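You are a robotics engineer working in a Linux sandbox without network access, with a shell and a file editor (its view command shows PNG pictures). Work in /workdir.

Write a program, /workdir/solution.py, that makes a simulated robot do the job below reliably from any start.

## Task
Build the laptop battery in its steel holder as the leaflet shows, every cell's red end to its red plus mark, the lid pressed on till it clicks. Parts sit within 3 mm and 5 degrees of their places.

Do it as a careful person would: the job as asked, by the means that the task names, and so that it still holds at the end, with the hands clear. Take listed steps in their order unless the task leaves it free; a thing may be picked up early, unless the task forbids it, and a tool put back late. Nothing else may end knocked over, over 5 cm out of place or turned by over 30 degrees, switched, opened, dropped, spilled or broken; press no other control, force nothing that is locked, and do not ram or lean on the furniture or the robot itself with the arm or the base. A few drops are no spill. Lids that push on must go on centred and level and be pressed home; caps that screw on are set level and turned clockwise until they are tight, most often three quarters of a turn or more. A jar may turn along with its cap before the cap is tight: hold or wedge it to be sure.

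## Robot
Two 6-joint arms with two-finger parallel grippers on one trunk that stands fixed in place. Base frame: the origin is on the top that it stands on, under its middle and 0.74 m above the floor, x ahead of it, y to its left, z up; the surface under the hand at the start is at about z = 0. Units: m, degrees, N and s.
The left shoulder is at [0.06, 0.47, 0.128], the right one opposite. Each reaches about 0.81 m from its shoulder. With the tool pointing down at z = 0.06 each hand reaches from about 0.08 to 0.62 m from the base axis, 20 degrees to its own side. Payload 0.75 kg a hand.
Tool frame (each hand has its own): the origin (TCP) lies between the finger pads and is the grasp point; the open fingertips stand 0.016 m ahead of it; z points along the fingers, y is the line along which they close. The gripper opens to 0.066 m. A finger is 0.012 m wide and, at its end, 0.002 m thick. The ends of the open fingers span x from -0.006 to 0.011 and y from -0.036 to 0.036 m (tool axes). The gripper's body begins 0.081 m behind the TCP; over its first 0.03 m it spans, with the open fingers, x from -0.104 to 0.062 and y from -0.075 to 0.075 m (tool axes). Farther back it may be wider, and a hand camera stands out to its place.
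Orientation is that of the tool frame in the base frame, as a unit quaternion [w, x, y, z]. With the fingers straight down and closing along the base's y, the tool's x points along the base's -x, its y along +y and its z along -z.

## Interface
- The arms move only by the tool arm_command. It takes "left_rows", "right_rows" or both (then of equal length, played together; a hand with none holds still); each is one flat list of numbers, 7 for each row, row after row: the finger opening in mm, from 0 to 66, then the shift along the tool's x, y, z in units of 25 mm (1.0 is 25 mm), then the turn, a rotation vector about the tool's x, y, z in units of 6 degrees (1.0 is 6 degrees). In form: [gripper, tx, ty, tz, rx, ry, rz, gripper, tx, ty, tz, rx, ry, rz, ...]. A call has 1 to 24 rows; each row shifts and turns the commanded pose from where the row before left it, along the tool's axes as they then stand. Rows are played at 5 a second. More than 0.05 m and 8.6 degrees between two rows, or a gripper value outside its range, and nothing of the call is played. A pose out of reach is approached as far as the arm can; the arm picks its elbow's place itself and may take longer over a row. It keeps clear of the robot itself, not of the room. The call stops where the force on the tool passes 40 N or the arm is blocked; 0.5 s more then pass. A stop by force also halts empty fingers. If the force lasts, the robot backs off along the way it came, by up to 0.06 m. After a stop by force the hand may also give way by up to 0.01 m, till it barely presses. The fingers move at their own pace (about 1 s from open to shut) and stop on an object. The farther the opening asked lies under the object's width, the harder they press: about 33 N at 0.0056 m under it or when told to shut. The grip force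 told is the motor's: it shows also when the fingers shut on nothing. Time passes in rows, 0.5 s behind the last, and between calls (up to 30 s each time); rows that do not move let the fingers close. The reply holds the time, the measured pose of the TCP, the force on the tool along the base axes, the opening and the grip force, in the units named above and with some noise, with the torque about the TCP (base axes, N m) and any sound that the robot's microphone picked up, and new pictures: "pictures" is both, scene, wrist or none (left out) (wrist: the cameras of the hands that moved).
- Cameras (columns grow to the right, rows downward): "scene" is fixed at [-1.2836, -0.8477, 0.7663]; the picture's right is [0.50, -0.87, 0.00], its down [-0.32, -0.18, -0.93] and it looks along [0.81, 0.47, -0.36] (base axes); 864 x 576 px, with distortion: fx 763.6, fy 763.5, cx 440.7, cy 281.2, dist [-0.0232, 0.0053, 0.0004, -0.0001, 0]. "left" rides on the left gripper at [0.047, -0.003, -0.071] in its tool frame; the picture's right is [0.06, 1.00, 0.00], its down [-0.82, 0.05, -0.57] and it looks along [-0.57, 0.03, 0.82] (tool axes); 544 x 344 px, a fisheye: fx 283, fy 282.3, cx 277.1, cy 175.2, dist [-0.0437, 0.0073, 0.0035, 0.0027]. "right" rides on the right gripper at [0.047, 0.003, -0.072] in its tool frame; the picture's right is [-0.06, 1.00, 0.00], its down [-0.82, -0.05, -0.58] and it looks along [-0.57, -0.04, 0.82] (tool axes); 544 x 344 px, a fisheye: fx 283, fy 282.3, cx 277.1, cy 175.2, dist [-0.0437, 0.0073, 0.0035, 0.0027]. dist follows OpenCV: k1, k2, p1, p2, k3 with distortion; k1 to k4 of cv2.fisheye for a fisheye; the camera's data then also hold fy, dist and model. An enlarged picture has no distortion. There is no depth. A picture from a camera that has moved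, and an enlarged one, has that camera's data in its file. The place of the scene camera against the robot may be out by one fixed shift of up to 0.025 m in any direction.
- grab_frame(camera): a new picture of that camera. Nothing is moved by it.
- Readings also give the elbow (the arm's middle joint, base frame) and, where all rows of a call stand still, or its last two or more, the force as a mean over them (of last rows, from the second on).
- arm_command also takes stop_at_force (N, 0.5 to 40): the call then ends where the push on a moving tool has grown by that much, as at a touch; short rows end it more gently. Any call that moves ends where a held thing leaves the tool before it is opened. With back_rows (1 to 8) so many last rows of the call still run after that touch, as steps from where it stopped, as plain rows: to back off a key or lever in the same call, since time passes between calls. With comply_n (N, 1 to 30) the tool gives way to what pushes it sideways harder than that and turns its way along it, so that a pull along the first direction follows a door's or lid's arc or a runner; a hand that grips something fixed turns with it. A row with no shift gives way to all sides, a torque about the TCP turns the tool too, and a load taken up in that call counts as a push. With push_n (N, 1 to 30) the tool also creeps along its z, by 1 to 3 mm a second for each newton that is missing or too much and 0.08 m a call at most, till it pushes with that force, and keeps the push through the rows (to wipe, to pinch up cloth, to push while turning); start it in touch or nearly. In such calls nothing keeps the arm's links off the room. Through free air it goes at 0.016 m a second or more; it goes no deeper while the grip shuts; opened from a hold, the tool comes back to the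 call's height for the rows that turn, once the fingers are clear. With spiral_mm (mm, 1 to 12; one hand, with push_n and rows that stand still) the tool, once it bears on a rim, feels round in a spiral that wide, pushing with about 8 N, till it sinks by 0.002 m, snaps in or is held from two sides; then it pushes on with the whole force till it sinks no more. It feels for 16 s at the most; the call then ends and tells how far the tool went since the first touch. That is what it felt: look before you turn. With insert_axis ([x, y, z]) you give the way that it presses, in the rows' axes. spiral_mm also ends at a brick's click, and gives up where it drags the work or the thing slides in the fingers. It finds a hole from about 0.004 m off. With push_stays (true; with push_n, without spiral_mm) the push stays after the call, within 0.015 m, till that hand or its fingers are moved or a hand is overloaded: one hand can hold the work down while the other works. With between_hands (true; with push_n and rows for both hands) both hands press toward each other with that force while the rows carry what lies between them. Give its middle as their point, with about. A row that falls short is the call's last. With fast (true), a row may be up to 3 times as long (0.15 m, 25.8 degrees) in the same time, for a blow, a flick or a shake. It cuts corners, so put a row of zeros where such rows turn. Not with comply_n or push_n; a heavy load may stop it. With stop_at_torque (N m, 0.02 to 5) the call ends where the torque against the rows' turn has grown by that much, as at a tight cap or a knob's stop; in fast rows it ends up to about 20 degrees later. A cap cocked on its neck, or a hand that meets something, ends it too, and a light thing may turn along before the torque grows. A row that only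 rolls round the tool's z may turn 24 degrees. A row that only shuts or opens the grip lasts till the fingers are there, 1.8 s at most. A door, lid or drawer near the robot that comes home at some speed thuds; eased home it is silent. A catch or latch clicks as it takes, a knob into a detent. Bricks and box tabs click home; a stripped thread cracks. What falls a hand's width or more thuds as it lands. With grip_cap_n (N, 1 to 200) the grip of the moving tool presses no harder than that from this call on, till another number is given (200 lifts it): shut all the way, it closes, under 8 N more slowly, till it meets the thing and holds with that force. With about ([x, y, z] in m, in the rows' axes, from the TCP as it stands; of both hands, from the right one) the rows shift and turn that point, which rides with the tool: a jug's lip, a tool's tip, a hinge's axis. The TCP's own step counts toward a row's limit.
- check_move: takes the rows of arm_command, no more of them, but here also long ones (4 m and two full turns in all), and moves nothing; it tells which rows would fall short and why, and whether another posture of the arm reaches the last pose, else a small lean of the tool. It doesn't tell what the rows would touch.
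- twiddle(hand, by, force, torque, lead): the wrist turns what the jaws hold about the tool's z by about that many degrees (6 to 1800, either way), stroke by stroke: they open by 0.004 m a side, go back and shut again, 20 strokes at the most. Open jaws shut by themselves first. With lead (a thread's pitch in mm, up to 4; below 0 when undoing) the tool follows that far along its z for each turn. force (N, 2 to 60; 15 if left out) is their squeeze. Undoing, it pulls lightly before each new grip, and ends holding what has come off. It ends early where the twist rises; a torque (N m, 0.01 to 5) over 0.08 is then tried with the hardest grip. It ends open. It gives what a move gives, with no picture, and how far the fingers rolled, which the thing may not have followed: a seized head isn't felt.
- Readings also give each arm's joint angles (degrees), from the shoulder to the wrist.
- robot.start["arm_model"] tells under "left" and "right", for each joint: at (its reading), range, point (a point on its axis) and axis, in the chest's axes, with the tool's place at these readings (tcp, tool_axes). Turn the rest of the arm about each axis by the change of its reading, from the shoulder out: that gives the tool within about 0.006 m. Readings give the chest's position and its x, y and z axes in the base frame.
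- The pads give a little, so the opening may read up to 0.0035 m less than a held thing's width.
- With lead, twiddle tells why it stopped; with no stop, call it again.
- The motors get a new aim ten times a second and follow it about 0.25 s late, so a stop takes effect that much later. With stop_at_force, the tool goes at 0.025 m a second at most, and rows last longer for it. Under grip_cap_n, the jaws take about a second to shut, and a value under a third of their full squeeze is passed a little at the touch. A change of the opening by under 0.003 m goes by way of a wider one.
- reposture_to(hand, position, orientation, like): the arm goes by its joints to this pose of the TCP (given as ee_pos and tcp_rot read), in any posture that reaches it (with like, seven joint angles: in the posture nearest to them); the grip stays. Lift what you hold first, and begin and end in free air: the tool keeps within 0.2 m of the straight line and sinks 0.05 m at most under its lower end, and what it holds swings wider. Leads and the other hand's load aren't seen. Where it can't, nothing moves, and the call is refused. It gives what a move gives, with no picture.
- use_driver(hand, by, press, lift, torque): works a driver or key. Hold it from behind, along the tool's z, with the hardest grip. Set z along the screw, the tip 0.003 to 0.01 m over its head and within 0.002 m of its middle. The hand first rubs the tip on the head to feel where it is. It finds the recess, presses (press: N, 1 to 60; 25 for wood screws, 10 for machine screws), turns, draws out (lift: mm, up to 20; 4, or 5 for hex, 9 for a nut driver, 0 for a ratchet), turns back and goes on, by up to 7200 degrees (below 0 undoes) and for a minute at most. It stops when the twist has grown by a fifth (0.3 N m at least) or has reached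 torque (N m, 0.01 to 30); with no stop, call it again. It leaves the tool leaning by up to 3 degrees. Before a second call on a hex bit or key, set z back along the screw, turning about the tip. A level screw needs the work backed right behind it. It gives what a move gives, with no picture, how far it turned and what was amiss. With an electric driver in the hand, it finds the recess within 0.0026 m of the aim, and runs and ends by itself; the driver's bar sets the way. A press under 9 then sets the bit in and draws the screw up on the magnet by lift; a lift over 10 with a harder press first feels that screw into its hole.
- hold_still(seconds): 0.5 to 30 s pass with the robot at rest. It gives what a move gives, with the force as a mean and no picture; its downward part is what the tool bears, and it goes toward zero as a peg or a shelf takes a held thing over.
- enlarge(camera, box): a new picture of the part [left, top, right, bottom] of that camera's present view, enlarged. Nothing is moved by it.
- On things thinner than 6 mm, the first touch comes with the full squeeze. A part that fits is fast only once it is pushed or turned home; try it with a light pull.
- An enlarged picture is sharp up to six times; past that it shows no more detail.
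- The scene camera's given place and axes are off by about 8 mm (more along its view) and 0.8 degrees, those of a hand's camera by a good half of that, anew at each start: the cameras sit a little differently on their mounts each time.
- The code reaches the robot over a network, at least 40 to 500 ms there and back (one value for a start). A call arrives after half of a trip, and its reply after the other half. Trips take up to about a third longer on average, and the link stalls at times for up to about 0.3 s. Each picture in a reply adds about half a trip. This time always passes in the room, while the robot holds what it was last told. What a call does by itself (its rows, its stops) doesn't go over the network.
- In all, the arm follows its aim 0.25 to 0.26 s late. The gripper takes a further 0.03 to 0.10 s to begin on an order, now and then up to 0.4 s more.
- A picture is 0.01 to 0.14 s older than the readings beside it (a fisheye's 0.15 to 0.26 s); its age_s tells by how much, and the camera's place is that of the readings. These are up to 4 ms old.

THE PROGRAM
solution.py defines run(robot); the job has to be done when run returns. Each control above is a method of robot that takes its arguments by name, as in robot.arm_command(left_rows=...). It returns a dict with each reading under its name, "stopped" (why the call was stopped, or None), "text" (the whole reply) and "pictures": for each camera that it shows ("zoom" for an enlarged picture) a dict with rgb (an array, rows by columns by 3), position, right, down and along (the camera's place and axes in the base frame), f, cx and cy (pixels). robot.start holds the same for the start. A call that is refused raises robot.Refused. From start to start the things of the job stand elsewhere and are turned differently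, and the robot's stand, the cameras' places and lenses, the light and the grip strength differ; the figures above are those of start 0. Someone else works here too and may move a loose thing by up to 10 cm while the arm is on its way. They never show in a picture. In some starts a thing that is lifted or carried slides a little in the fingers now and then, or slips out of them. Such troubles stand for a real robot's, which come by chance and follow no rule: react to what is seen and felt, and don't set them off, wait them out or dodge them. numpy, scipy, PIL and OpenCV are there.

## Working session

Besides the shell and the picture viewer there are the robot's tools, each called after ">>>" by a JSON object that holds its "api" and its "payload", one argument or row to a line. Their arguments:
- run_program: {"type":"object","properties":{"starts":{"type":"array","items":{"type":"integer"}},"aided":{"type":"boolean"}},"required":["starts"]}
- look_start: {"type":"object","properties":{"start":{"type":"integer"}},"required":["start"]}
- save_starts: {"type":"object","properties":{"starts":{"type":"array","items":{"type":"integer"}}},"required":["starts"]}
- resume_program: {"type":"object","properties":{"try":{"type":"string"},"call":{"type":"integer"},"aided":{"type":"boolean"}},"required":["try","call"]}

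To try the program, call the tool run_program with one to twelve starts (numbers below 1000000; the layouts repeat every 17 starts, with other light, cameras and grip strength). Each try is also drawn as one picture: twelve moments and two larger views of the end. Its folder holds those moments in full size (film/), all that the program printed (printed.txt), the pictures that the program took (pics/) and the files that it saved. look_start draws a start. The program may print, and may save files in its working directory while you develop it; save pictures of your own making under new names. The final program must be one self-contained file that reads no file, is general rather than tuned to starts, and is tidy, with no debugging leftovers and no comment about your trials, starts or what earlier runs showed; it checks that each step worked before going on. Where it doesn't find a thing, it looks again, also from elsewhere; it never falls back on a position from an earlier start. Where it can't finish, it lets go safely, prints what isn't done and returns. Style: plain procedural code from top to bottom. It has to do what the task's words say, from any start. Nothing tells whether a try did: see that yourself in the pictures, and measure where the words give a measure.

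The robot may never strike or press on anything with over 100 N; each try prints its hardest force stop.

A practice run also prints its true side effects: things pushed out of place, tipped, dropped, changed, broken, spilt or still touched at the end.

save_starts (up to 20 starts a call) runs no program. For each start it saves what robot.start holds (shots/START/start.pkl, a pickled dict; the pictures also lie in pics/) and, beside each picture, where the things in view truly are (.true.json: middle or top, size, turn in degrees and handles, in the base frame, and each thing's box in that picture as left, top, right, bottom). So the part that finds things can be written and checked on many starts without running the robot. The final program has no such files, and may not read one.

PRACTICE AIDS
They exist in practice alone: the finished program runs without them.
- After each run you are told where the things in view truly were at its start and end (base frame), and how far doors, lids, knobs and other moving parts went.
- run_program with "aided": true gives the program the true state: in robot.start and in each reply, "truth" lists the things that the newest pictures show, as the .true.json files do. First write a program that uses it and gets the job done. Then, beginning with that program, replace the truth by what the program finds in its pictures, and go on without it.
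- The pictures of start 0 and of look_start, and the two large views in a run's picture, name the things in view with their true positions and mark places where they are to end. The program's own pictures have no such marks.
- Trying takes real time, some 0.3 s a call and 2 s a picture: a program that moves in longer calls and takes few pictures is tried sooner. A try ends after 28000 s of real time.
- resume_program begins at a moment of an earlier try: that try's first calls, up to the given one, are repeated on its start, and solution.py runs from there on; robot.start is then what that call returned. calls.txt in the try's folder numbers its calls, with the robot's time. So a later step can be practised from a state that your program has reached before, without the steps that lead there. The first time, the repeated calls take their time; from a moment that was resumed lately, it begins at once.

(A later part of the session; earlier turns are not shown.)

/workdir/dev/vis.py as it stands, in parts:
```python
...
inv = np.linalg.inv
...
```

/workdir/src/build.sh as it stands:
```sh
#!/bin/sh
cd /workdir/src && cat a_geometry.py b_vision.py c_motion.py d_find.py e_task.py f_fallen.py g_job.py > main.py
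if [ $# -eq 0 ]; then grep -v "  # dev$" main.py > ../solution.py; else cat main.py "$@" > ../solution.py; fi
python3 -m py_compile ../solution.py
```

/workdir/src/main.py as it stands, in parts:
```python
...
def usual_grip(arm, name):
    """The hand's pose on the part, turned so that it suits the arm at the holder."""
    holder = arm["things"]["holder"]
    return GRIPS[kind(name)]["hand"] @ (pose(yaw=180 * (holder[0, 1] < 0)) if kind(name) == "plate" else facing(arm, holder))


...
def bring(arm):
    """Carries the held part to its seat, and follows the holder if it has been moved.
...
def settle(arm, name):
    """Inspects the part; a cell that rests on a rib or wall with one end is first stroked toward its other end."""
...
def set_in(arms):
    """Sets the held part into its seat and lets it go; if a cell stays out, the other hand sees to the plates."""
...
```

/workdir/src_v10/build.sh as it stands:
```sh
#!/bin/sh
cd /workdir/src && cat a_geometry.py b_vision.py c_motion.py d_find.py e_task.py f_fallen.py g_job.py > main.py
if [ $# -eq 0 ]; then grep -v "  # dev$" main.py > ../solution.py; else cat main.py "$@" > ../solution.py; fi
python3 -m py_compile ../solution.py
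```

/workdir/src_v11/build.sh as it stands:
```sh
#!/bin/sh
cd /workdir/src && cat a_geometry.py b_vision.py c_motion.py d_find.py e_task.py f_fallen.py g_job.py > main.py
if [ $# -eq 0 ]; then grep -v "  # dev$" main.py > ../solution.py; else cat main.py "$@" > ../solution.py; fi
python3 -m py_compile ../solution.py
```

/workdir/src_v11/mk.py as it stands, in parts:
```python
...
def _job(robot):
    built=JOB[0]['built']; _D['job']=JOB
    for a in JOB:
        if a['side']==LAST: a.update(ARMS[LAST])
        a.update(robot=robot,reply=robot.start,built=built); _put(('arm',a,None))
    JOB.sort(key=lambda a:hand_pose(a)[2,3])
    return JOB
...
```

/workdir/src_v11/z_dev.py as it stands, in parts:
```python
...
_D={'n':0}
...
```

>>> {"api": "run_program", "payload": {
  "starts": [140,141,142,143,144,145,146,147,148,149,150,151]
}}

```text
start 140: the program ran to its end; ended at 1230 s after 984 calls; force stops 0; side effects: none; picture: runs/057_start140/film.png
truly, at the start (base frame, m): steel battery holder middle [0.145, 0.018, 0.009], turned -74.0 degrees; lower battery shell middle [-0.003, -0.273, 0.006], turned -84.0 degrees; contact plate middle [0.208, -0.221, 0.014], turned -74.0 degrees; contact plate middle [0.219, -0.259, 0.014], turned -74.0 degrees; protection board middle [0.246, -0.343, 0.013], turned -74.0 degrees; lithium cell middle [0.104, 0.336, 0.014], turned -21.0 degrees; lithium cell middle [0.086, 0.289, 0.014], turned 159.0 degrees; lithium cell middle [0.068, 0.243, 0.014], turned -21.0 degrees; lithium cell middle [0.198, 0.3, 0.014], turned -21.0 degrees; lithium cell middle [0.18, 0.253, 0.014], turned -21.0 degrees; lithium cell middle [0.161, 0.206, 0.014], turned 159.0 degrees; battery lid middle [0.099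, -0.29, 0.007], turned -90.0 degrees; leaflet middle [0.438, -0.034, 0.133], turned -99.0 degrees; slotted parts rack middle [0.232, -0.305, 0.007], turned -74.0 degrees; cell rack middle [0.133, 0.271, 0.004], turned -111.0 degrees
truly, at the end (base frame, m): steel battery holder middle [0.145, 0.018, 0.009], turned -74.0 degrees; lower battery shell middle [0.145, 0.017, 0.018], turned -74.0 degrees; contact plate middle [0.13, 0.05, 0.022], turned -74.0 degrees; contact plate middle [0.149, -0.019, 0.022], turned -74.0 degrees; protection board middle [0.166, 0.023, 0.022], turned -74.0 degrees; lithium cell middle [0.109, 0.082, 0.023], turned -74.0 degrees; lithium cell middle [0.129, 0.013, 0.023], turned -74.0 degrees; lithium cell middle [0.131, 0.088, 0.023], turned -74.0 degrees; lithium cell middle [0.149, -0.056, 0.023], turned -74.0 degrees; lithium cell middle [0.15, 0.019, 0.023], turned -74.0 degrees; lithium cell middle [0.169, -0.05, 0.023], turned -74.0 degrees; battery lid middle [0.145, 0.017, 0.028], turned -74.0 degrees; slotted parts rack middle [0.232, -0.308, 0.007], turned -73.0 degrees; cell rack middle [0.131, 0.26, 0.004], turned -109.0 degrees; leaflet middle [0.438, -0.034, 0.133], turned -99.0 degrees
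The battery is built and its lid has clicked.

start 141: the program ran to its end; ended at 1488 s after 1152 calls; force stops 0; side effects: none; picture: runs/057_start141/film.png
truly, at the start (base frame, m): steel battery holder middle [0.129, 0.031, 0.009], turned -89.0 degrees; lower battery shell middle [0.002, -0.3, 0.006], turned -89.0 degrees; contact plate middle [0.225, -0.195, 0.014], turned -99.0 degrees; contact plate middle [0.218, -0.235, 0.014], turned -99.0 degrees; protection board middle [0.207, -0.322, 0.013], turned -99.0 degrees; lithium cell middle [0.002, 0.343, 0.014], turned 1.0 degrees; lithium cell middle [0.003, 0.293, 0.014], turned -179.0 degrees; lithium cell middle [0.004, 0.243, 0.014], turned 1.0 degrees; lithium cell middle [0.102, 0.345, 0.014], turned 1.0 degrees; lithium cell middle [0.103, 0.295, 0.014], turned 1.0 degrees; lithium cell middle [0.104, 0.245, 0.014], turned -179.0 degrees; battery lid middle [0.112, -0.256, 0.007], turned -89.0 degrees; slotted parts rack middle [0.211, -0.282, 0.007], turned -99.0 degrees; cell rack middle [0.053, 0.294, 0.004], turned -89.0 degrees
truly, at the end (base frame, m): steel battery holder middle [0.129, 0.031, 0.009], turned -89.0 degrees; lower battery shell middle [0.129, 0.03, 0.018], turned -89.0 degrees; contact plate middle [0.123, 0.066, 0.022], turned -89.0 degrees; contact plate middle [0.124, -0.006, 0.022], turned -89.0 degrees; protection board middle [0.15, 0.031, 0.022], turned -89.0 degrees; lithium cell middle [0.112, 0.03, 0.023], turned -89.0 degrees; lithium cell middle [0.133, 0.102, 0.023], turned -89.0 degrees; lithium cell middle [0.136, -0.042, 0.023], turned -89.0 degrees; lithium cell middle [0.111, 0.101, 0.023], turned -89.0 degrees; lithium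 cell middle [0.114, -0.042, 0.023], turned -89.0 degrees; lithium cell middle [0.135, 0.03, 0.023], turned -89.0 degrees; battery lid middle [0.129, 0.03, 0.028], turned -89.0 degrees; slotted parts rack middle [0.206, -0.289, 0.007], turned -99.0 degrees; cell rack middle [0.054, 0.26, 0.004], turned -89.0 degrees; leaflet middle [0.381, -0.01, 0.133], turned -87.0 degrees
The battery is built and its lid has clicked.

start 142: the program ran to its end; ended at 1221 s after 947 calls; force stops 0; side effects: none; picture: runs/057_start142/film.png
truly, at the start (base frame, m): steel battery holder middle [0.122, 0.022, 0.009], turned -88.0 degrees; lower battery shell middle [-0.007, -0.288, 0.006], turned -77.0 degrees; contact plate middle [0.235, -0.228, 0.014], turned -103.0 degrees; contact plate middle [0.226, -0.266, 0.014], turned -103.0 degrees; protection board middle [0.208, -0.353, 0.013], turned -103.0 degrees; lithium cell middle [0.024, 0.341, 0.014], turned -6.0 degrees; lithium cell middle [0.019, 0.292, 0.014], turned 174.0 degrees; lithium cell middle [0.013, 0.242, 0.014], turned -6.0 degrees; lithium cell middle [0.124, 0.33, 0.014], turned -6.0 degrees; lithium cell middle [0.118, 0.281, 0.014], turned -6.0 degrees; lithium cell middle [0.113, 0.231, 0.014], turned 174.0 degrees; battery lid middle [0.11, -0.259, 0.007], turned -91.0 degrees; slotted parts rack middle [0.215, -0.313, 0.007], turned -103.0 degrees; cell rack middle [0.069, 0.286, 0.004], turned -96.0 degrees; leaflet middle [0.368, 0.05, 0.133], turned -79.0 degrees
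truly, at the end (base frame, m): steel battery holder middle [0.122, 0.022, 0.009], turned -88.0 degrees; lower battery shell middle [0.121, 0.022, 0.018], turned -88.0 degrees; contact plate middle [0.115, 0.057, 0.022], turned -88.0 degrees; contact plate middle [0.118, -0.015, 0.022], turned -88.0 degrees; protection board middle [0.143, 0.022, 0.022], turned -88.0 degrees; lithium cell middle [0.102, 0.092, 0.023], turned -87.0 degrees; lithium cell middle [0.108, -0.051, 0.023], turned -88.0 degrees; lithium cell middle [0.127, 0.022, 0.023], turned -88.0 degrees; lithium cell middle [0.105, 0.021, 0.023], turned -87.0 degrees; lithium cell middle [0.124, 0.094, 0.023], turned -87.0 degrees; lithium cell middle [0.13, -0.05, 0.023], turned -88.0 degrees; battery lid middle [0.121, 0.022, 0.028], turned -87.0 degrees; slotted parts rack middle [0.21, -0.319, 0.007], turned -103.0 degrees; cell rack middle [0.063, 0.269, 0.004], turned -90.0 degrees; leaflet middle [0.368, 0.05, 0.133], turned -79.0 degrees
Trouble: cell 1 was not gripped
The battery is built and its lid has clicked.

start 143: the program ran to its end; ended at 1224 s after 806 calls; force stops 0; side effects: none; picture: runs/057_start143/film.png
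truly, at the start (base frame, m): steel battery holder middle [0.147, 0.021, 0.009], turned -71.0 degrees; lower battery shell middle [0.0, -0.171, 0.006], turned -92.0 degrees; contact plate middle [0.209, -0.161, 0.014], turned -85.0 degrees; contact plate middle [0.212, -0.201, 0.014], turned -85.0 degrees; protection board middle [0.222, -0.288, 0.013], turned -85.0 degrees; lithium cell middle [0.115, 0.313, 0.014], turned 5.0 degrees; lithium cell middle [0.119, 0.263, 0.014], turned -175.0 degrees; lithium cell middle [0.123, 0.214, 0.014], turned 5.0 degrees; lithium cell middle [0.215, 0.322, 0.014], turned 5.0 degrees; lithium cell middle [0.219, 0.272, 0.014], turned 5.0 degrees; lithium cell middle [0.223, 0.222, 0.014], turned -175.0 degrees; battery lid middle [0.125, -0.26, 0.007], turned -90.0 degrees; leaflet middle [0.411, -0.115, 0.133], turned -78.0 degrees; cell rack middle [0.169, 0.268, 0.004], turned -85.0 degrees; slotted parts rack middle [0.216, -0.249, 0.007], turned -85.0 degrees
truly, at the end (base frame, m): steel battery holder middle [0.147, 0.021, 0.009], turned -71.0 degrees; lower battery shell middle [0.147, 0.02, 0.018], turned -71.0 degrees; contact plate middle [0.131, 0.053, 0.022], turned -71.0 degrees; contact plate middle [0.154, -0.015, 0.022], turned -71.0 degrees; protection board middle [0.167, 0.027, 0.022], turned -71.0 degrees; lithium cell middle [0.107, 0.083, 0.023], turned -71.0 degrees; lithium cell middle [0.131, 0.015, 0.023], turned -71.0 degrees; lithium cell middle [0.153, 0.023, 0.023], turned -71.0 degrees; lithium cell middle [0.155, -0.053, 0.023], turned -71.0 degrees; lithium cell middle [0.129, 0.091, 0.023], turned -71.0 degrees; lithium cell middle [0.176, -0.045, 0.023], turned -71.0 degrees; battery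 lid middle [0.147, 0.02, 0.028], turned -71.0 degrees; slotted parts rack middle [0.214, -0.257, 0.007], turned -85.0 degrees; cell rack middle [0.169, 0.268, 0.004], turned -85.0 degrees; leaflet middle [0.411, -0.115, 0.133], turned -78.0 degrees
The battery is built and its lid has clicked.

start 144: the program ran to its end; ended at 1293 s after 1032 calls; force stops 0; side effects: none; picture: runs/057_start144/film.png
truly, at the start (base frame, m): steel battery holder middle [0.152, 0.014, 0.009], turned -96.0 degrees; lower battery shell middle [-0.014, -0.284, 0.006], turned -90.0 degrees; contact plate middle [0.189, -0.2, 0.014], turned -68.0 degrees; contact plate middle [0.204, -0.237, 0.014], turned -68.0 degrees; protection board middle [0.239, -0.318, 0.013], turned -68.0 degrees; lithium cell middle [0.052, 0.335, 0.014], turned 5.0 degrees; lithium cell middle [0.056, 0.286, 0.014], turned -175.0 degrees; lithium cell middle [0.06, 0.236, 0.014], turned 5.0 degrees; lithium cell middle [0.151, 0.344, 0.014], turned 5.0 degrees; lithium cell middle [0.156, 0.294, 0.014], turned 5.0 degrees; lithium cell middle [0.16, 0.244, 0.014], turned -175.0 degrees; battery lid middle [0.087, -0.284, 0.007], turned -91.0 degrees; slotted parts rack middle [0.222, -0.282, 0.007], turned -68.0 degrees; cell rack middle [0.106, 0.29, 0.004], turned -85.0 degrees; leaflet middle [0.407, -0.081, 0.133], turned -91.0 degrees
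truly, at the end (base frame, m): steel battery holder middle [0.152, 0.014, 0.009], turned -96.0 degrees; lower battery shell middle [0.151, 0.015, 0.018], turned -95.0 degrees; contact plate middle [0.15, 0.051, 0.022], turned -96.0 degrees; contact plate middle [0.144, -0.021, 0.022], turned -95.0 degrees; protection board middle [0.173, 0.013, 0.022], turned -95.0 degrees; lithium cell middle [0.142, 0.088, 0.023], turned -95.0 degrees; lithium cell middle [0.129, -0.055, 0.023], turned -95.0 degrees; lithium cell middle [0.158, 0.014, 0.023], turned -95.0 degrees; lithium cell middle [0.136, 0.016, 0.023], turned -95.0 degrees; lithium cell middle [0.165, 0.085, 0.023], turned -95.0 degrees; lithium cell middle [0.151, -0.058, 0.023], turned -95.0 degrees; battery lid middle [0.151, 0.015, 0.028], turned -95.0 degrees; slotted parts rack middle [0.219, -0.289, 0.007], turned -68.0 degrees; cell rack middle [0.105, 0.27, 0.004], turned -80.0 degrees; leaflet middle [0.407, -0.081, 0.133], turned -91.0 degrees
The battery is built and its lid has clicked.

start 145: the program ran to its end; ended at 1372 s after 949 calls; force stops 0; side effects: none; picture: runs/057_start145/film.png
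truly, at the start (base frame, m): steel battery holder middle [0.165, -0.052, 0.009], turned 113.0 degrees; lower battery shell middle [0.25, 0.254, 0.006], turned 90.0 degrees; contact plate middle [0.004, 0.128, 0.014], turned 98.0 degrees; contact plate middle [-0.001, 0.168, 0.014], turned 98.0 degrees; protection board middle [-0.015, 0.255, 0.013], turned 98.0 degrees; lithium cell middle [0.179, -0.374, 0.014], turned 166.0 degrees; lithium cell middle [0.191, -0.325, 0.014], turned -14.0 degrees; lithium cell middle [0.203, -0.277, 0.014], turned 166.0 degrees; lithium cell middle [0.082, -0.35, 0.014], turned 166.0 degrees; lithium cell middle [0.094, -0.301, 0.014], turned 166.0 degrees; lithium cell middle [0.106, -0.253, 0.014], turned -14.0 degrees; battery lid middle [0.1, 0.246, 0.007], turned 83.0 degrees; cell rack middle [0.142, -0.313, 0.004], turned 76.0 degrees
truly, at the end (base frame, m): steel battery holder middle [0.165, -0.052, 0.009], turned 113.0 degrees; lower battery shell middle [0.164, -0.052, 0.018], turned 113.0 degrees; contact plate middle [0.182, -0.084, 0.023], turned 113.0 degrees; contact plate middle [0.154, -0.017, 0.023], turned 113.0 degrees; protection board middle [0.129, -0.076, 0.015], turned 112.0 degrees; lithium cell middle [0.179, -0.374, 0.014], turned 166.0 degrees; lithium cell middle [0.191, -0.325, 0.014], turned -14.0 degrees; lithium cell middle [0.203, -0.277, 0.014], turned 166.0 degrees; lithium cell middle [0.082, -0.35, 0.014], turned 166.0 degrees; lithium cell middle [0.094, -0.301, 0.014], turned 166.0 degrees; lithium cell middle [0.106, -0.253, 0.014], turned -14.0 degrees; battery lid middle [0.1, 0.246, 0.007], turned 83.0 degrees; cell rack middle [0.142, -0.313, 0.004], turned 76.0 degrees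; slotted parts rack middle [-0.007, 0.219, 0.007], turned 97.0 degrees
Trouble: board does not go in
Trouble: board does not go in
Trouble: board does not go in
Trouble: board does not go in
Trouble: board does not go in
Trouble: stopped in row 4 (left hand): the held thing left the tool; the commanded pose is now the measured one
Stopped, as stopped in row 4 (left hand): the held thing left the tool; the commanded pose is now the measured one. Not done: board, cell 1, cell 2, cell 3, cell 4, cell 5, cell 6, lid, pressing the lid on

start 146: the program ran to its end; ended at 2258 s after 1422 calls; force stops 0; side effects: none; picture: runs/057_start146/film.png
truly, at the start (base frame, m): steel battery holder middle [0.157, 0.023, 0.009], turned -81.0 degrees; lower battery shell middle [-0.008, -0.247, 0.006], turned -101.0 degrees; contact plate middle [0.296, -0.18, 0.014], turned -89.0 degrees; contact plate middle [0.296, -0.22, 0.014], turned -89.0 degrees; protection board middle [0.3, -0.308, 0.013], turned -89.0 degrees; lithium cell middle [0.056, 0.313, 0.014], turned -2.0 degrees; lithium cell middle [0.054, 0.263, 0.014], turned 178.0 degrees; lithium cell middle [0.052, 0.213, 0.014], turned -2.0 degrees; lithium cell middle [0.156, 0.31, 0.014], turned -2.0 degrees; lithium cell middle [0.154, 0.26, 0.014], turned -2.0 degrees; lithium cell middle [0.152, 0.21, 0.014], turned 178.0 degrees; battery lid middle [0.162, -0.28, 0.007], turned -108.0 degrees; leaflet middle [0.398, 0.121, 0.133], turned -100.0 degrees; slotted parts rack middle [0.297, -0.268, 0.007], turned -89.0 degrees; cell rack middle [0.104, 0.262, 0.004], turned -92.0 degrees
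truly, at the end (base frame, m): steel battery holder middle [0.157, 0.023, 0.009], turned -81.0 degrees; lower battery shell middle [0.156, 0.023, 0.018], turned -81.0 degrees; contact plate middle [0.146, 0.057, 0.022], turned -81.0 degrees; contact plate middle [0.157, -0.014, 0.022], turned -82.0 degrees; protection board middle [0.178, 0.026, 0.022], turned -81.0 degrees; lithium cell middle [0.13, 0.091, 0.023], turned -81.0 degrees; lithium cell middle [0.152, -0.051, 0.023], turned -81.0 degrees; lithium cell middle [0.163, 0.023, 0.023], turned -81.0 degrees; lithium cell middle [0.14, 0.021, 0.023], turned -81.0 degrees; lithium cell middle [0.152, 0.095, 0.023], turned -81.0 degrees; lithium cell middle [0.173, -0.048, 0.023], turned -81.0 degrees; battery lid middle [0.156, 0.023, 0.028], turned -81.0 degrees; slotted parts rack middle [0.295, -0.269, 0.007], turned -90.0 degrees; cell rack middle [0.104, 0.262, 0.004], turned -92.0 degrees; leaflet middle [0.398, 0.121, 0.133], turned -100.0 degrees
Trouble: the board does not stay upright
The battery is built and its lid has clicked.

start 147: the program ran to its end; ended at 1934 s after 1339 calls; force stops 0; side effects: none; picture: runs/057_start147/film.png
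truly, at the start (base frame, m): steel battery holder middle [0.143, 0.021, 0.009], turned -101.0 degrees; lower battery shell middle [-0.023, -0.292, 0.006], turned -93.0 degrees; contact plate middle [0.2, -0.211, 0.014], turned -88.0 degrees; contact plate middle [0.201, -0.251, 0.014], turned -88.0 degrees; protection board middle [0.208, -0.339, 0.013], turned -88.0 degrees; lithium cell middle [0.037, 0.333, 0.014], turned 3.0 degrees; lithium cell middle [0.04, 0.283, 0.014], turned -177.0 degrees; lithium cell middle [0.042, 0.234, 0.014], turned 3.0 degrees; lithium cell middle [0.137, 0.339, 0.014], turned 3.0 degrees; lithium cell middle [0.14, 0.289, 0.014], turned 3.0 degrees; lithium cell middle [0.142, 0.239, 0.014], turned -177.0 degrees; battery lid middle [0.064, -0.242, 0.007], turned -91.0 degrees; slotted parts rack middle [0.203, -0.299, 0.007], turned -88.0 degrees; cell rack middle [0.09, 0.286, 0.004], turned -87.0 degrees
truly, at the end (base frame, m): steel battery holder middle [0.143, 0.021, 0.009], turned -101.0 degrees; lower battery shell middle [0.143, 0.022, 0.018], turned -101.0 degrees; contact plate middle [0.145, 0.058, 0.022], turned 79.0 degrees; contact plate middle [0.132, -0.013, 0.022], turned -101.0 degrees; protection board middle [0.164, 0.018, 0.022], turned -101.0 degrees; lithium cell middle [0.141, 0.096, 0.023], turned -101.0 degrees; lithium cell middle [0.113, -0.046, 0.023], turned -101.0 degrees; lithium cell middle [0.149, 0.02, 0.023], turned -101.0 degrees; lithium cell middle [0.127, 0.025, 0.023], turned -101.0 degrees; lithium cell middle [0.163, 0.091, 0.023], turned -101.0 degrees; lithium cell middle [0.135, -0.051, 0.023], turned -101.0 degrees; battery lid middle [0.143, 0.022, 0.028], turned -101.0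 degrees; slotted parts rack middle [0.202, -0.303, 0.007], turned -88.0 degrees; cell rack middle [0.091, 0.262, 0.004], turned -86.0 degrees; leaflet middle [0.42, 0.025, 0.133], turned -69.0 degrees
Trouble: stopped in row 8 (right hand): the held thing left the tool; the commanded pose is now the measured one
Trouble: plate 1 was not passed on
The battery is built and its lid has clicked.

start 148: the program ran to its end; ended at 1186 s after 573 calls; force stops 0; side effects: none; picture: runs/057_start148/film.png
truly, at the start (base frame, m): steel battery holder middle [0.142, 0.012, 0.009], turned -103.0 degrees; lower battery shell middle [0.009, -0.286, 0.006], turned -86.0 degrees; contact plate middle [0.213, -0.211, 0.014], turned -75.0 degrees; contact plate middle [0.223, -0.25, 0.014], turned -75.0 degrees; protection board middle [0.247, -0.334, 0.013], turned -75.0 degrees; lithium cell middle [0.084, 0.298, 0.014], turned 14.0 degrees; lithium cell middle [0.096, 0.249, 0.014], turned -166.0 degrees; lithium cell middle [0.107, 0.201, 0.014], turned 14.0 degrees; lithium cell middle [0.181, 0.321, 0.014], turned 14.0 degrees; lithium cell middle [0.193, 0.273, 0.014], turned 14.0 degrees; lithium cell middle [0.204, 0.224, 0.014], turned -166.0 degrees; battery lid middle [0.09, -0.288, 0.007], turned -91.0 degrees; leaflet middle [0.411, 0.056, 0.133], turned -83.0 degrees; slotted parts rack middle [0.235, -0.296, 0.007], turned -75.0 degrees; cell rack middle [0.144, 0.261, 0.004], turned -76.0 degrees
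truly, at the end (base frame, m): steel battery holder middle [0.142, 0.012, 0.009], turned -103.0 degrees; lower battery shell middle [0.142, 0.011, 0.018], turned -103.0 degrees; contact plate middle [0.202, -0.049, 0.009], turned -51.0 degrees; contact plate middle [0.223, -0.253, 0.014], turned -75.0 degrees; protection board middle [0.248, -0.337, 0.013], turned -75.0 degrees; lithium cell middle [0.084, 0.298, 0.014], turned 14.0 degrees; lithium cell middle [0.096, 0.249, 0.014], turned -166.0 degrees; lithium cell middle [0.107, 0.201, 0.014], turned 14.0 degrees; lithium cell middle [0.181, 0.321, 0.014], turned 14.0 degrees; lithium cell middle [0.193, 0.273, 0.014], turned 14.0 degrees; lithium cell middle [0.204, 0.224, 0.014], turned -166.0 degrees; battery lid middle [0.09, -0.288, 0.007], turned -91.0 degrees; slotted parts rack middle [0.235, -0.3, 0.007], turned -75.0 degrees; cell rack middle [0.144, 0.261, 0.004], turned -76.0 degrees; leaflet middle [0.411, 0.056, 0.133], turned -83.0 degrees
Trouble: stopped in row 22 (right hand): the held thing left the tool; the commanded pose is now the measured one
Trouble: plate 1 was not gripped
Trouble: plate 1 was not gripped
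Trouble: plate 1 was not gripped
Trouble: plate 1 was not gripped
Trouble: plate 1 was not gripped
Stopped, as plate 1 was not gripped. Not done: plate 1, plate 2, board, cell 1, cell 2, cell 3, cell 4, cell 5, cell 6, lid, pressing the lid on

start 149: the program ran to its end; ended at 1363 s after 956 calls; force stops 0; side effects: none; picture: runs/057_start149/film.png
truly, at the start (base frame, m): steel battery holder middle [0.149, 0.019, 0.009], turned -102.0 degrees; lower battery shell middle [-0.009, -0.232, 0.006], turned -80.0 degrees; contact plate middle [0.192, -0.215, 0.014], turned -86.0 degrees; contact plate middle [0.195, -0.255, 0.014], turned -86.0 degrees; protection board middle [0.204, -0.343, 0.013], turned -86.0 degrees; lithium cell middle [0.063, 0.334, 0.014], turned -6.0 degrees; lithium cell middle [0.058, 0.284, 0.014], turned 174.0 degrees; lithium cell middle [0.053, 0.234, 0.014], turned -6.0 degrees; lithium cell middle [0.163, 0.323, 0.014], turned -6.0 degrees; lithium cell middle [0.157, 0.273, 0.014], turned -6.0 degrees; lithium cell middle [0.152, 0.224, 0.014], turned 174.0 degrees; battery lid middle [0.091, -0.295, 0.007], turned -89.0 degrees; leaflet middle [0.415, -0.046, 0.133], turned -72.0 degrees; cell rack middle [0.108, 0.279, 0.004], turned -96.0 degrees; slotted parts rack middle [0.199, -0.303, 0.007], turned -86.0 degrees
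truly, at the end (base frame, m): steel battery holder middle [0.172, -0.019, 0.009], turned -103.0 degrees; lower battery shell middle [0.171, -0.018, 0.018], turned -103.0 degrees; contact plate middle [0.175, 0.018, 0.022], turned -102.0 degrees; contact plate middle [0.159, -0.053, 0.022], turned -103.0 degrees; protection board middle [0.193, -0.023, 0.022], turned -103.0 degrees; lithium cell middle [0.171, 0.056, 0.023], turned -103.0 degrees; lithium cell middle [0.14, -0.085, 0.023], turned -103.0 degrees; lithium cell middle [0.178, -0.019, 0.023], turned -103.0 degrees; lithium cell middle [0.156, -0.014, 0.023], turned -103.0 degrees; lithium cell middle [0.193, 0.051, 0.023], turned -103.0 degrees; lithium cell middle [0.162, -0.09, 0.023], turned -103.0 degrees; battery lid middle [0.171, -0.018, 0.028], turned -103.0 degrees; slotted parts rack middle [0.195, -0.31, 0.007], turned -86.0 degrees; cell rack middle [0.105, 0.26, 0.004], turned -91.0 degrees; leaflet middle [0.415, -0.046, 0.133], turned -72.0 degrees
Trouble: the holder is not where it was seen
The battery is built and its lid has clicked.

start 150: the program ran to its end; ended at 1464 s after 1094 calls; force stops 0; side effects: none; picture: runs/057_start150/film.png
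truly, at the start (base frame, m): steel battery holder middle [0.15, -0.002, 0.009], turned -70.0 degrees; lower battery shell middle [0.005, -0.265, 0.006], turned -98.0 degrees; contact plate middle [0.187, -0.217, 0.014], turned -77.0 degrees; contact plate middle [0.196, -0.256, 0.014], turned -77.0 degrees; protection board middle [0.217, -0.342, 0.013], turned -77.0 degrees; lithium cell middle [0.012, 0.296, 0.014], turned 6.0 degrees; lithium cell middle [0.018, 0.246, 0.014], turned -174.0 degrees; lithium cell middle [0.023, 0.196, 0.014], turned 6.0 degrees; lithium cell middle [0.112, 0.306, 0.014], turned 6.0 degrees; lithium cell middle [0.117, 0.256, 0.014], turned 6.0 degrees; lithium cell middle [0.122, 0.207, 0.014], turned -174.0 degrees; battery lid middle [0.103, -0.281, 0.007], turned -93.0 degrees; leaflet middle [0.41, 0.028, 0.133], turned -91.0 degrees; slotted parts rack middle [0.206, -0.303, 0.007], turned -77.0 degrees; cell rack middle [0.067, 0.251, 0.004], turned -84.0 degrees
truly, at the end (base frame, m): steel battery holder middle [0.119, 0.047, 0.009], turned -69.0 degrees; lower battery shell middle [0.118, 0.046, 0.018], turned -69.0 degrees; contact plate middle [0.101, 0.078, 0.022], turned -69.0 degrees; contact plate middle [0.127, 0.011, 0.022], turned -69.0 degrees; protection board middle [0.139, 0.054, 0.022], turned -69.0 degrees; lithium cell middle [0.103, 0.041, 0.023], turned -69.0 degrees; lithium cell middle [0.098, 0.116, 0.023], turned -69.0 degrees; lithium cell middle [0.15, -0.018, 0.023], turned -69.0 degrees; lithium cell middle [0.077, 0.107, 0.023], turned -69.0 degrees; lithium cell middle [0.129, -0.026, 0.023], turned -69.0 degrees; lithium cell middle [0.124, 0.049, 0.023], turned -69.0 degrees; battery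 lid middle [0.118, 0.046, 0.028], turned -69.0 degrees; slotted parts rack middle [0.204, -0.308, 0.007], turned -77.0 degrees; cell rack middle [0.067, 0.255, 0.004], turned -85.0 degrees; leaflet middle [0.41, 0.028, 0.133], turned -91.0 degrees
Trouble: the holder is not where it was seen
Trouble: the board is not in its slot
The battery is built and its lid has clicked.

start 151: the program ran to its end; ended at 1383 s after 918 calls; force stops 0; side effects: none; picture: runs/057_start151/film.png
truly, at the start (base frame, m): steel battery holder middle [0.157, 0.024, 0.009], turned -72.0 degrees; lower battery shell middle [-0.018, -0.26, 0.006], turned -87.0 degrees; contact plate middle [0.227, -0.19, 0.014], turned -94.0 degrees; contact plate middle [0.224, -0.23, 0.014], turned -94.0 degrees; protection board middle [0.221, -0.318, 0.013], turned -94.0 degrees; lithium cell middle [-0.011, 0.311, 0.014], turned 6.0 degrees; lithium cell middle [-0.006, 0.261, 0.014], turned -174.0 degrees; lithium cell middle [-0.001, 0.211, 0.014], turned 6.0 degrees; lithium cell middle [0.088, 0.32, 0.014], turned 6.0 degrees; lithium cell middle [0.093, 0.271, 0.014], turned 6.0 degrees; lithium cell middle [0.098, 0.221, 0.014], turned -174.0 degrees; battery lid middle [0.094, -0.241, 0.007], turned -85.0 degrees; slotted parts rack middle [0.221, -0.278, 0.007], turned -94.0 degrees; leaflet middle [0.407, -0.066, 0.133], turned -83.0 degrees
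truly, at the end (base frame, m): steel battery holder middle [0.157, 0.024, 0.009], turned -72.0 degrees; lower battery shell middle [0.156, 0.023, 0.018], turned -72.0 degrees; contact plate middle [0.141, 0.056, 0.022], turned -72.0 degrees; contact plate middle [0.163, -0.012, 0.022], turned -72.0 degrees; protection board middle [0.177, 0.03, 0.022], turned -72.0 degrees; lithium cell middle [0.141, 0.019, 0.023], turned -72.0 degrees; lithium cell middle [0.14, 0.094, 0.023], turned -72.0 degrees; lithium cell middle [0.185, -0.043, 0.023], turned -72.0 degrees; lithium cell middle [0.119, 0.087, 0.023], turned -72.0 degrees; lithium cell middle [0.164, -0.05, 0.023], turned -72.0 degrees; lithium cell middle [0.162, 0.025, 0.023], turned -72.0 degrees; battery lid middle [0.156, 0.023, 0.028], turned -72.0 degrees; slotted parts rack middle [0.217, -0.284, 0.007], turned -94.0 degrees; cell rack middle [0.043, 0.266, 0.004], turned -84.0 degrees; leaflet middle [0.407, -0.066, 0.133], turned -83.0 degrees
Trouble: cell 5 is not in its seat
The battery is built and its lid has clicked.
```

```bash
cd /workdir/src; ls ../runs/057_start145/pics | grep png | sed -n 48,100p | sed 's/.png//' | tr '\n' ' '; cat > mo.py <<'E'
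import sys,cv2,glob,numpy as np
# usage: mo.py RUN:START cols width n...
a,b=sys.argv[1].split(':'); cols=int(sys.argv[2]); w=int(sys.argv[3]); ims=[]
for n in sys.argv[4:]:
    for f in glob.glob(f'/workdir/runs/{int(a):03d}_start{b}/pics/{int(n):03d}_*.png'):
        im=(255*(cv2.imread(f)/255)**.7).astype(np.uint8); im=cv2.resize(im,(w,im.shape[0]*w//im.shape[1]),interpolation=cv2.INTER_AREA); cv2.putText(im,n,(5,18),0,0.6,(0,255,255),2); ims.append(im)
rows=[]
for k in range(0,len(ims),cols):
    g=ims[k:k+cols]; W=np.zeros((max(i.shape[0] for i in g),w*cols,3),np.uint8)
    for j,i in enumerate(g): W[:i.shape[0],j*w:j*w+w]=i
    rows.append(W)
cv2.imwrite('/workdir/pics/m1.png',np.vstack(rows))
E
python3 mo.py 57:145 3 480 $(ls ../runs/057_start145/pics | grep zoom.png | sed -n '9,13p;30p' | cut -d_ -f1)
```

```text
279_left 281_left 282_zoom 310_left 311_zoom 313_left 316_left 317_zoom 340_left 342_left 343_zoom 364_left 365_zoom 388_left 389_zoom 407_left 408_zoom 433_left 434_zoom 449_left 450_zoom 465_left 467_left 468_zoom 484_left 485_zoom 503_left 504_zoom 520_left 521_zoom 539_left 540_zoom 556_left 558_zoom 573_left 575_left 576_zoom 594_left 595_zoom 613_left 614_zoom 641_left 642_zoom 663_left 664_zoom 678_left 679_zoom 696_left 698_left 699_zoom 716_left 717_zoom 734_left 
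```

View /workdir/pics/m1.png

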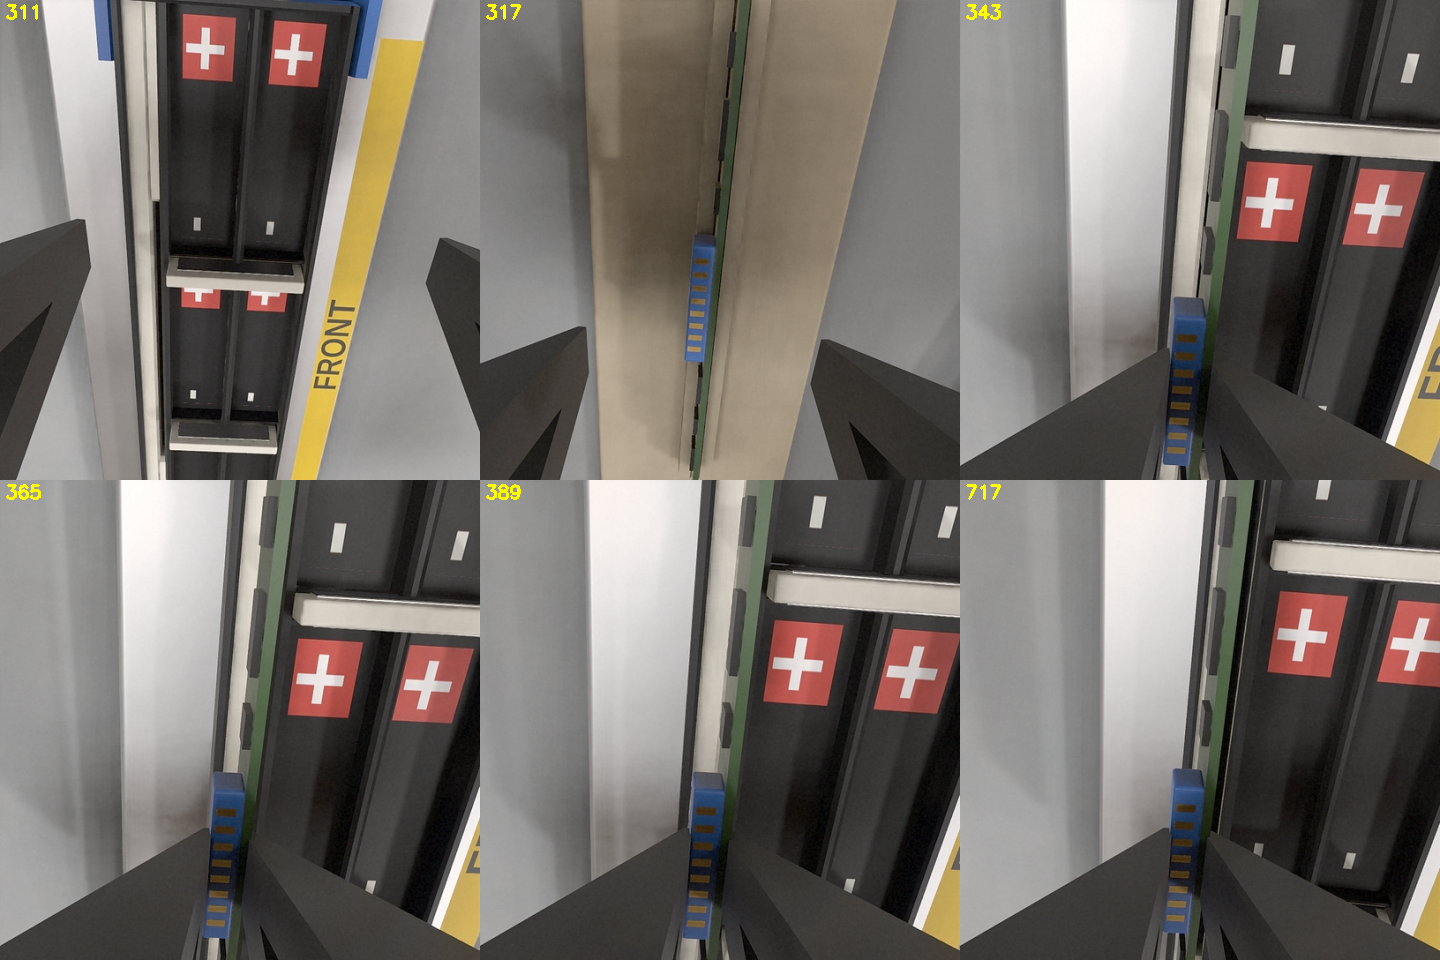

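```bash
cd /workdir/src; echo "_D['max']=470" > e23.py; ./build.sh z_dev.py e23.py; ls ../runs/057_start148/pics | grep png | sed -n 36,80p | sed 's/.png//' | tr '\n' ' '
```

```text
142_zoom 170_right 173_right 175_right 177_right 179_right 183_right 185_right 186_zoom 189_right 193_right 195_right 197_right 199_right 201_right 205_left 209_left 211_left 213_left 215_left 217_left 220_left 221_zoom 223_left 224_zoom 227_left 229_left 232_left 234_left 236_left 241_right 243_right 245_right 247_right 249_right 253_right 255_right 256_zoom 280_right 284_right 286_right 288_right 290_right 292_right 296_left 
```

>>> {"api": "run_program", "payload": {
  "starts": [145],
  "aided": true
}}

```text
start 145: the program ran to its end; ended at 876 s after 470 calls; force stops 0; side effects: none; picture: runs/058_start145/film.png
truly, at the start (base frame, m): steel battery holder middle [0.165, -0.052, 0.009], turned 113.0 degrees; lower battery shell middle [0.25, 0.254, 0.006], turned 90.0 degrees; contact plate middle [0.004, 0.128, 0.014], turned 98.0 degrees; contact plate middle [-0.001, 0.168, 0.014], turned 98.0 degrees; protection board middle [-0.015, 0.255, 0.013], turned 98.0 degrees; lithium cell middle [0.179, -0.374, 0.014], turned 166.0 degrees; lithium cell middle [0.191, -0.325, 0.014], turned -14.0 degrees; lithium cell middle [0.203, -0.277, 0.014], turned 166.0 degrees; lithium cell middle [0.082, -0.35, 0.014], turned 166.0 degrees; lithium cell middle [0.094, -0.301, 0.014], turned 166.0 degrees; lithium cell middle [0.106, -0.253, 0.014], turned -14.0 degrees; battery lid middle [0.1, 0.246, 0.007], turned 83.0 degrees; cell rack middle [0.142, -0.313, 0.004], turned 76.0 degrees
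truly, at the end (base frame, m): steel battery holder middle [0.165, -0.052, 0.009], turned 113.0 degrees; lower battery shell middle [0.165, -0.053, 0.018], turned 113.0 degrees; contact plate middle [0.183, -0.085, 0.023], turned 113.0 degrees; contact plate middle [0.155, -0.018, 0.023], turned 113.0 degrees; protection board middle [0.143, 0.015, 0.027], turned -4.0 degrees; lithium cell middle [0.179, -0.374, 0.014], turned 166.0 degrees; lithium cell middle [0.191, -0.325, 0.014], turned -14.0 degrees; lithium cell middle [0.203, -0.277, 0.014], turned 166.0 degrees; lithium cell middle [0.082, -0.35, 0.014], turned 166.0 degrees; lithium cell middle [0.094, -0.301, 0.014], turned 166.0 degrees; lithium cell middle [0.106, -0.253, 0.014], turned -14.0 degrees; battery lid middle [0.1, 0.246, 0.007], turned 83.0 degrees; cell rack middle [0.142, -0.313, 0.004], turned 76.0 degrees; slotted parts rack middle [-0.006, 0.222, 0.007], turned 97.0 degrees; leaflet middle [-0.175, -0.047, 0.133], turned 89.0 degrees
```

```bash
cd /workdir/src; cp clean_B.py ../solution.py; d=../runs/058_start145; grep calibrate $d/dev.txt | cut -c1-170; sed -n '/== pick board/,$p' $d/dev.txt | grep "board\|glide\|opening\|Trouble" | head -32 | cut -c1-130
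```

```text
15 calibrate [ 0.1  -0.04 -0.14 -1.96 -0.17 -0.13] [-2.74 -4.31 -0.35  0.24  0.58 -0.15] [160.   -58.12   0.     0.     0.   112.38] 2.8s
41 calibrate [ 0.1   0.14  0.19 -3.22  1.   -0.45] [ 0.8  -4.64 -3.26 -0.3   0.41  0.28] [166.49 -56.55   0.     0.     0.   111.78] 2.7s
224 == pick board left roll 0 d=229 t= 392.7
229 measure board 1 0.99 [-0.1 -0.1  0.  -0.5  0.  -0. ] 0.1s
246 glide 17 steps h=-0.4 [ 0.   0.7 -0.4 -0.3 -1.1  0.4] [ 0.1 -0.8  0.9]
248 opening (0,) 5.3 33.4
250 PRINT Trouble: stopped in row 11 (left hand): the held thing left the tool; the commanded pose is now the measured one | 
251 opening (np.float64(22.0),) 22.0 0.1
306 PRINT fallen_board 0.87 [ 30. 243.   6.   0.   0.  97.] [ 0.01  0.02 -1.  ] | 
328 glide 21 steps h=-1.1 [ 0.2 -0.1 -1.1  0.1 -0.6 -0. ] [ 0.7  2.1 10.1]
330 opening (0,) 15.7 33.1
362 glide 19 steps h=-0.5 [ 0.6 -0.2 -0.5  0.9 -0.1  0.2] [-0.5 -2.  -1.5]
365 opening (22,) 22.4 0.0
402 glide 20 steps h=-0.8 [-0.5  2.3 -0.8  0.4  0.5 -0.4] [-0.5 -2.3 -1.1]
404 opening (0,) 0.0 23.7
405 opening (22,) 22.0 0.1
408 PRINT Trouble: board was not passed on | 
429 glide 19 steps h=-0.9 [-0.  -0.2 -0.9  0.3 -0.2  0.1] [-0.2  0.4  2.1]
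431 opening (32,) 31.8 0.0
450 PRINT fallen_board 0.84 [138.   9.  27.   0.   0. 176.] [0.03 0.16 0.99] | 
471 PRINT Trouble: too long | 
    glide(arm, hand, force=2.5, beyond=4.5)
  File "solution.py", line 576, in glide
472 PRINT Stopped, as too long. Not done: board, cell 1, cell 2, cell 3, cell 4, cell 5, cell 6, lid, pressing the lid on | 
```

```bash
cd /workdir/src; d=../runs/058_start145; awk '$1>=328 && $1<=432' $d/dev.txt | cut -c1-170; python3 mo.py 58:145 4 400 $(ls $d/pics | grep png | cut -d_ -f1 | awk '$1>335 && $1<470' | uniq | head -8)
```

```text
328 glide 21 steps h=-1.1 [ 0.2 -0.1 -1.1  0.1 -0.6 -0. ] [ 0.7  2.1 10.1]
330 opening (0,) 15.7 33.1
331 PRINT hand_over
334 measure holder 2 0.97 [ 0.4  0.2  0.2 -0.1  0.1 -0.1] 0.4s
334 measure holder 1 0.95 [ 0.1 -0.1  0.  -0.  -0.   0. ] 0.1s
334 measure shell 1 0.99 [-0.1  0.2 -0.   0.   0.  -0. ] 0.2s
339 measure holder 2 0.96 [-0.3 -0.1  1.9 -0.2  0.2  0.4] 0.3s
339 PRINT lean_in left [  31.1   25.9 -133.3] [-0.3 -0.1  1.9 -0.2  0.2  0.4] [ 1.1 -0.1 -1.8]
343 measure holder 2 0.97 [-0.6 -0.7  0.4 -0.2 -0.3 -0.5] 0.3s
343 PRINT lean_in right [  26.6   29.  -122.4] [-0.6 -0.7  0.4 -0.2 -0.3 -0.5] [-0.9  1.6 -0.6]
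362 glide 19 steps h=-0.5 [ 0.6 -0.2 -0.5  0.9 -0.1  0.2] [-0.5 -2.  -1.5]
364 TEXT stopped in row 4 (left hand): the held thing left the tool; the commanded pose is now the measured one stopped in row 4 (left hand): the held thing left the tool
365 TEXT None heard: thud
365 opening (22,) 22.4 0.0
373 measure holder 2 0.86 [ 0.1 -0.2  0.1 -0.   0.1  0.1] 0.3s
373 measure holder 1 0.77 [ 0.1 -0.   0.  -0.  -0.   0. ] 0.0s
373 measure shell 1 0.91 [-0.1  0.1 -0.   0.   0.  -0. ] 0.1s
378 measure holder 2 0.90 [-0.3 -0.9  2.2  0.2  0.2 -0.1] 0.2s
378 PRINT lean_in left [33.5 26.5 43.9] [-0.3 -0.9  2.2  0.2  0.2 -0.1] [-1.3 -1.  -1.8]
382 measure holder 2 0.91 [-0.5 -0.7  0.6  0.  -0.4 -0.6] 0.2s
382 PRINT lean_in right [  39.3   32.3 -137.1] [-0.5 -0.7  0.6  0.  -0.4 -0.6] [-1.8  2.  -0.7]
402 glide 20 steps h=-0.8 [-0.5  2.3 -0.8  0.4  0.5 -0.4] [-0.5 -2.3 -1.1]
404 opening (0,) 0.0 23.7
405 opening (22,) 22.0 0.1
408 PRINT Trouble: board was not passed on | 
408 PRINT put_back
429 glide 19 steps h=-0.9 [-0.  -0.2 -0.9  0.3 -0.2  0.1] [-0.2  0.4  2.1]
431 opening (32,) 31.8 0.0
```

View /workdir/pics/m1.png

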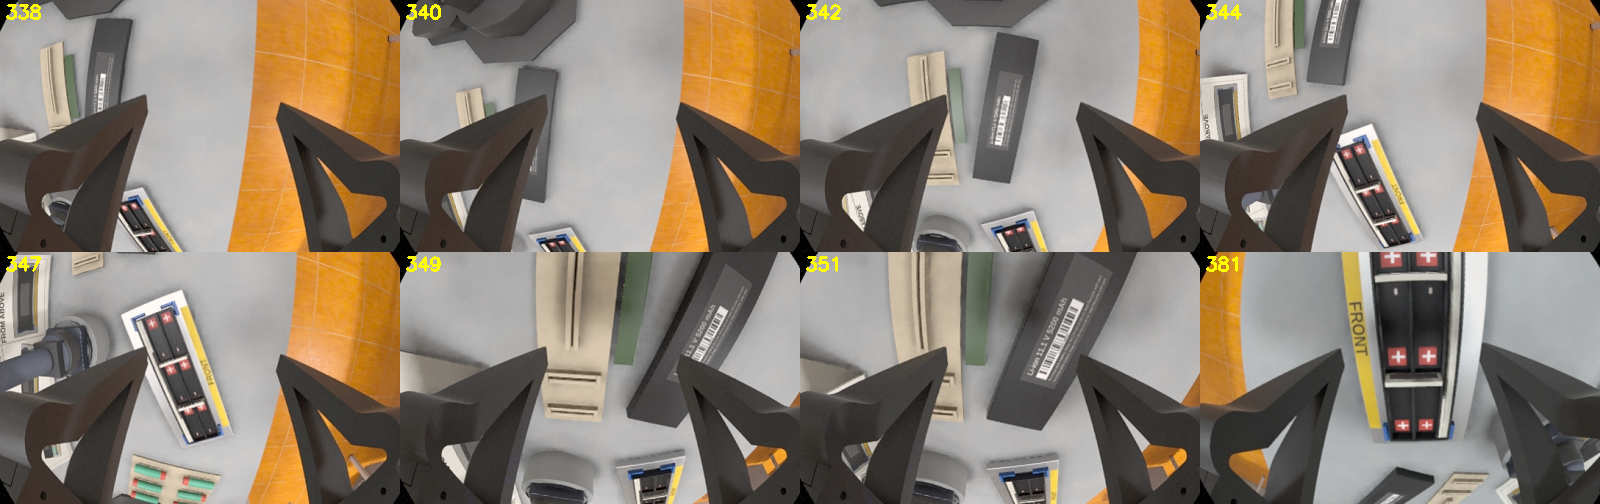

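```bash
cd /workdir/src; grep enlarge ../runs/057_start145/calls.txt | sed -n '10,16p' | tr '\n' ';'; cat > e24.py <<'E'
_D['max']=110
def _run(robot):
    arms=_job(robot); arm=arms[0]
    arm.update(held='board',grasp=inv(usual_grip(arm,'board')),width=6.4,opening=0)
    bring(arm); set_in(arms); settle(arm,'board')
E
python3 mk.py 58:145 246 e24.py
```

```text
275 462.0 s enlarge;300 499.2 s enlarge;321 526.5 s enlarge;344 556.2 s enlarge;362 580.0 s enlarge;387 612.3 s enlarge;402 632.3 s enlarge;
```

>>> {"api": "resume_program", "payload": {
  "try": "057_start145",
  "call": 321,
  "aided": true
}}

```text
start 145: the program ran to its end; ended at 619 s after 71 calls; force stops 0; side effects: none; picture: runs/059_start145/film.png
truly, at the start (base frame, m): steel battery holder middle [0.165, -0.052, 0.009], turned 113.0 degrees; lower battery shell middle [0.25, 0.254, 0.006], turned 90.0 degrees; contact plate middle [0.004, 0.128, 0.014], turned 98.0 degrees; contact plate middle [-0.001, 0.168, 0.014], turned 98.0 degrees; protection board middle [-0.015, 0.255, 0.013], turned 98.0 degrees; lithium cell middle [0.179, -0.374, 0.014], turned 166.0 degrees; lithium cell middle [0.191, -0.325, 0.014], turned -14.0 degrees; lithium cell middle [0.203, -0.277, 0.014], turned 166.0 degrees; lithium cell middle [0.082, -0.35, 0.014], turned 166.0 degrees; lithium cell middle [0.094, -0.301, 0.014], turned 166.0 degrees; lithium cell middle [0.106, -0.253, 0.014], turned -14.0 degrees; battery lid middle [0.1, 0.246, 0.007], turned 83.0 degrees; cell rack middle [0.142, -0.313, 0.004], turned 76.0 degrees
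truly, at the end (base frame, m): steel battery holder middle [0.165, -0.052, 0.009], turned 113.0 degrees; lower battery shell middle [0.165, -0.052, 0.018], turned 113.0 degrees; contact plate middle [0.183, -0.083, 0.023], turned 113.0 degrees; contact plate middle [0.155, -0.017, 0.023], turned 113.0 degrees; protection board middle [0.145, -0.061, 0.022], turned 113.0 degrees; lithium cell middle [0.179, -0.374, 0.014], turned 166.0 degrees; lithium cell middle [0.191, -0.325, 0.014], turned -14.0 degrees; lithium cell middle [0.203, -0.277, 0.014], turned 166.0 degrees; lithium cell middle [0.082, -0.35, 0.014], turned 166.0 degrees; lithium cell middle [0.094, -0.301, 0.014], turned 166.0 degrees; lithium cell middle [0.106, -0.253, 0.014], turned -14.0 degrees; battery lid middle [0.1, 0.246, 0.007], turned 83.0 degrees; cell rack middle [0.142, -0.313, 0.004], turned 76.0 degrees; slotted parts rack middle [-0.007, 0.219, 0.007], turned 97.0 degrees; leaflet middle [-0.175, -0.047, 0.133], turned 89.0 degrees
```

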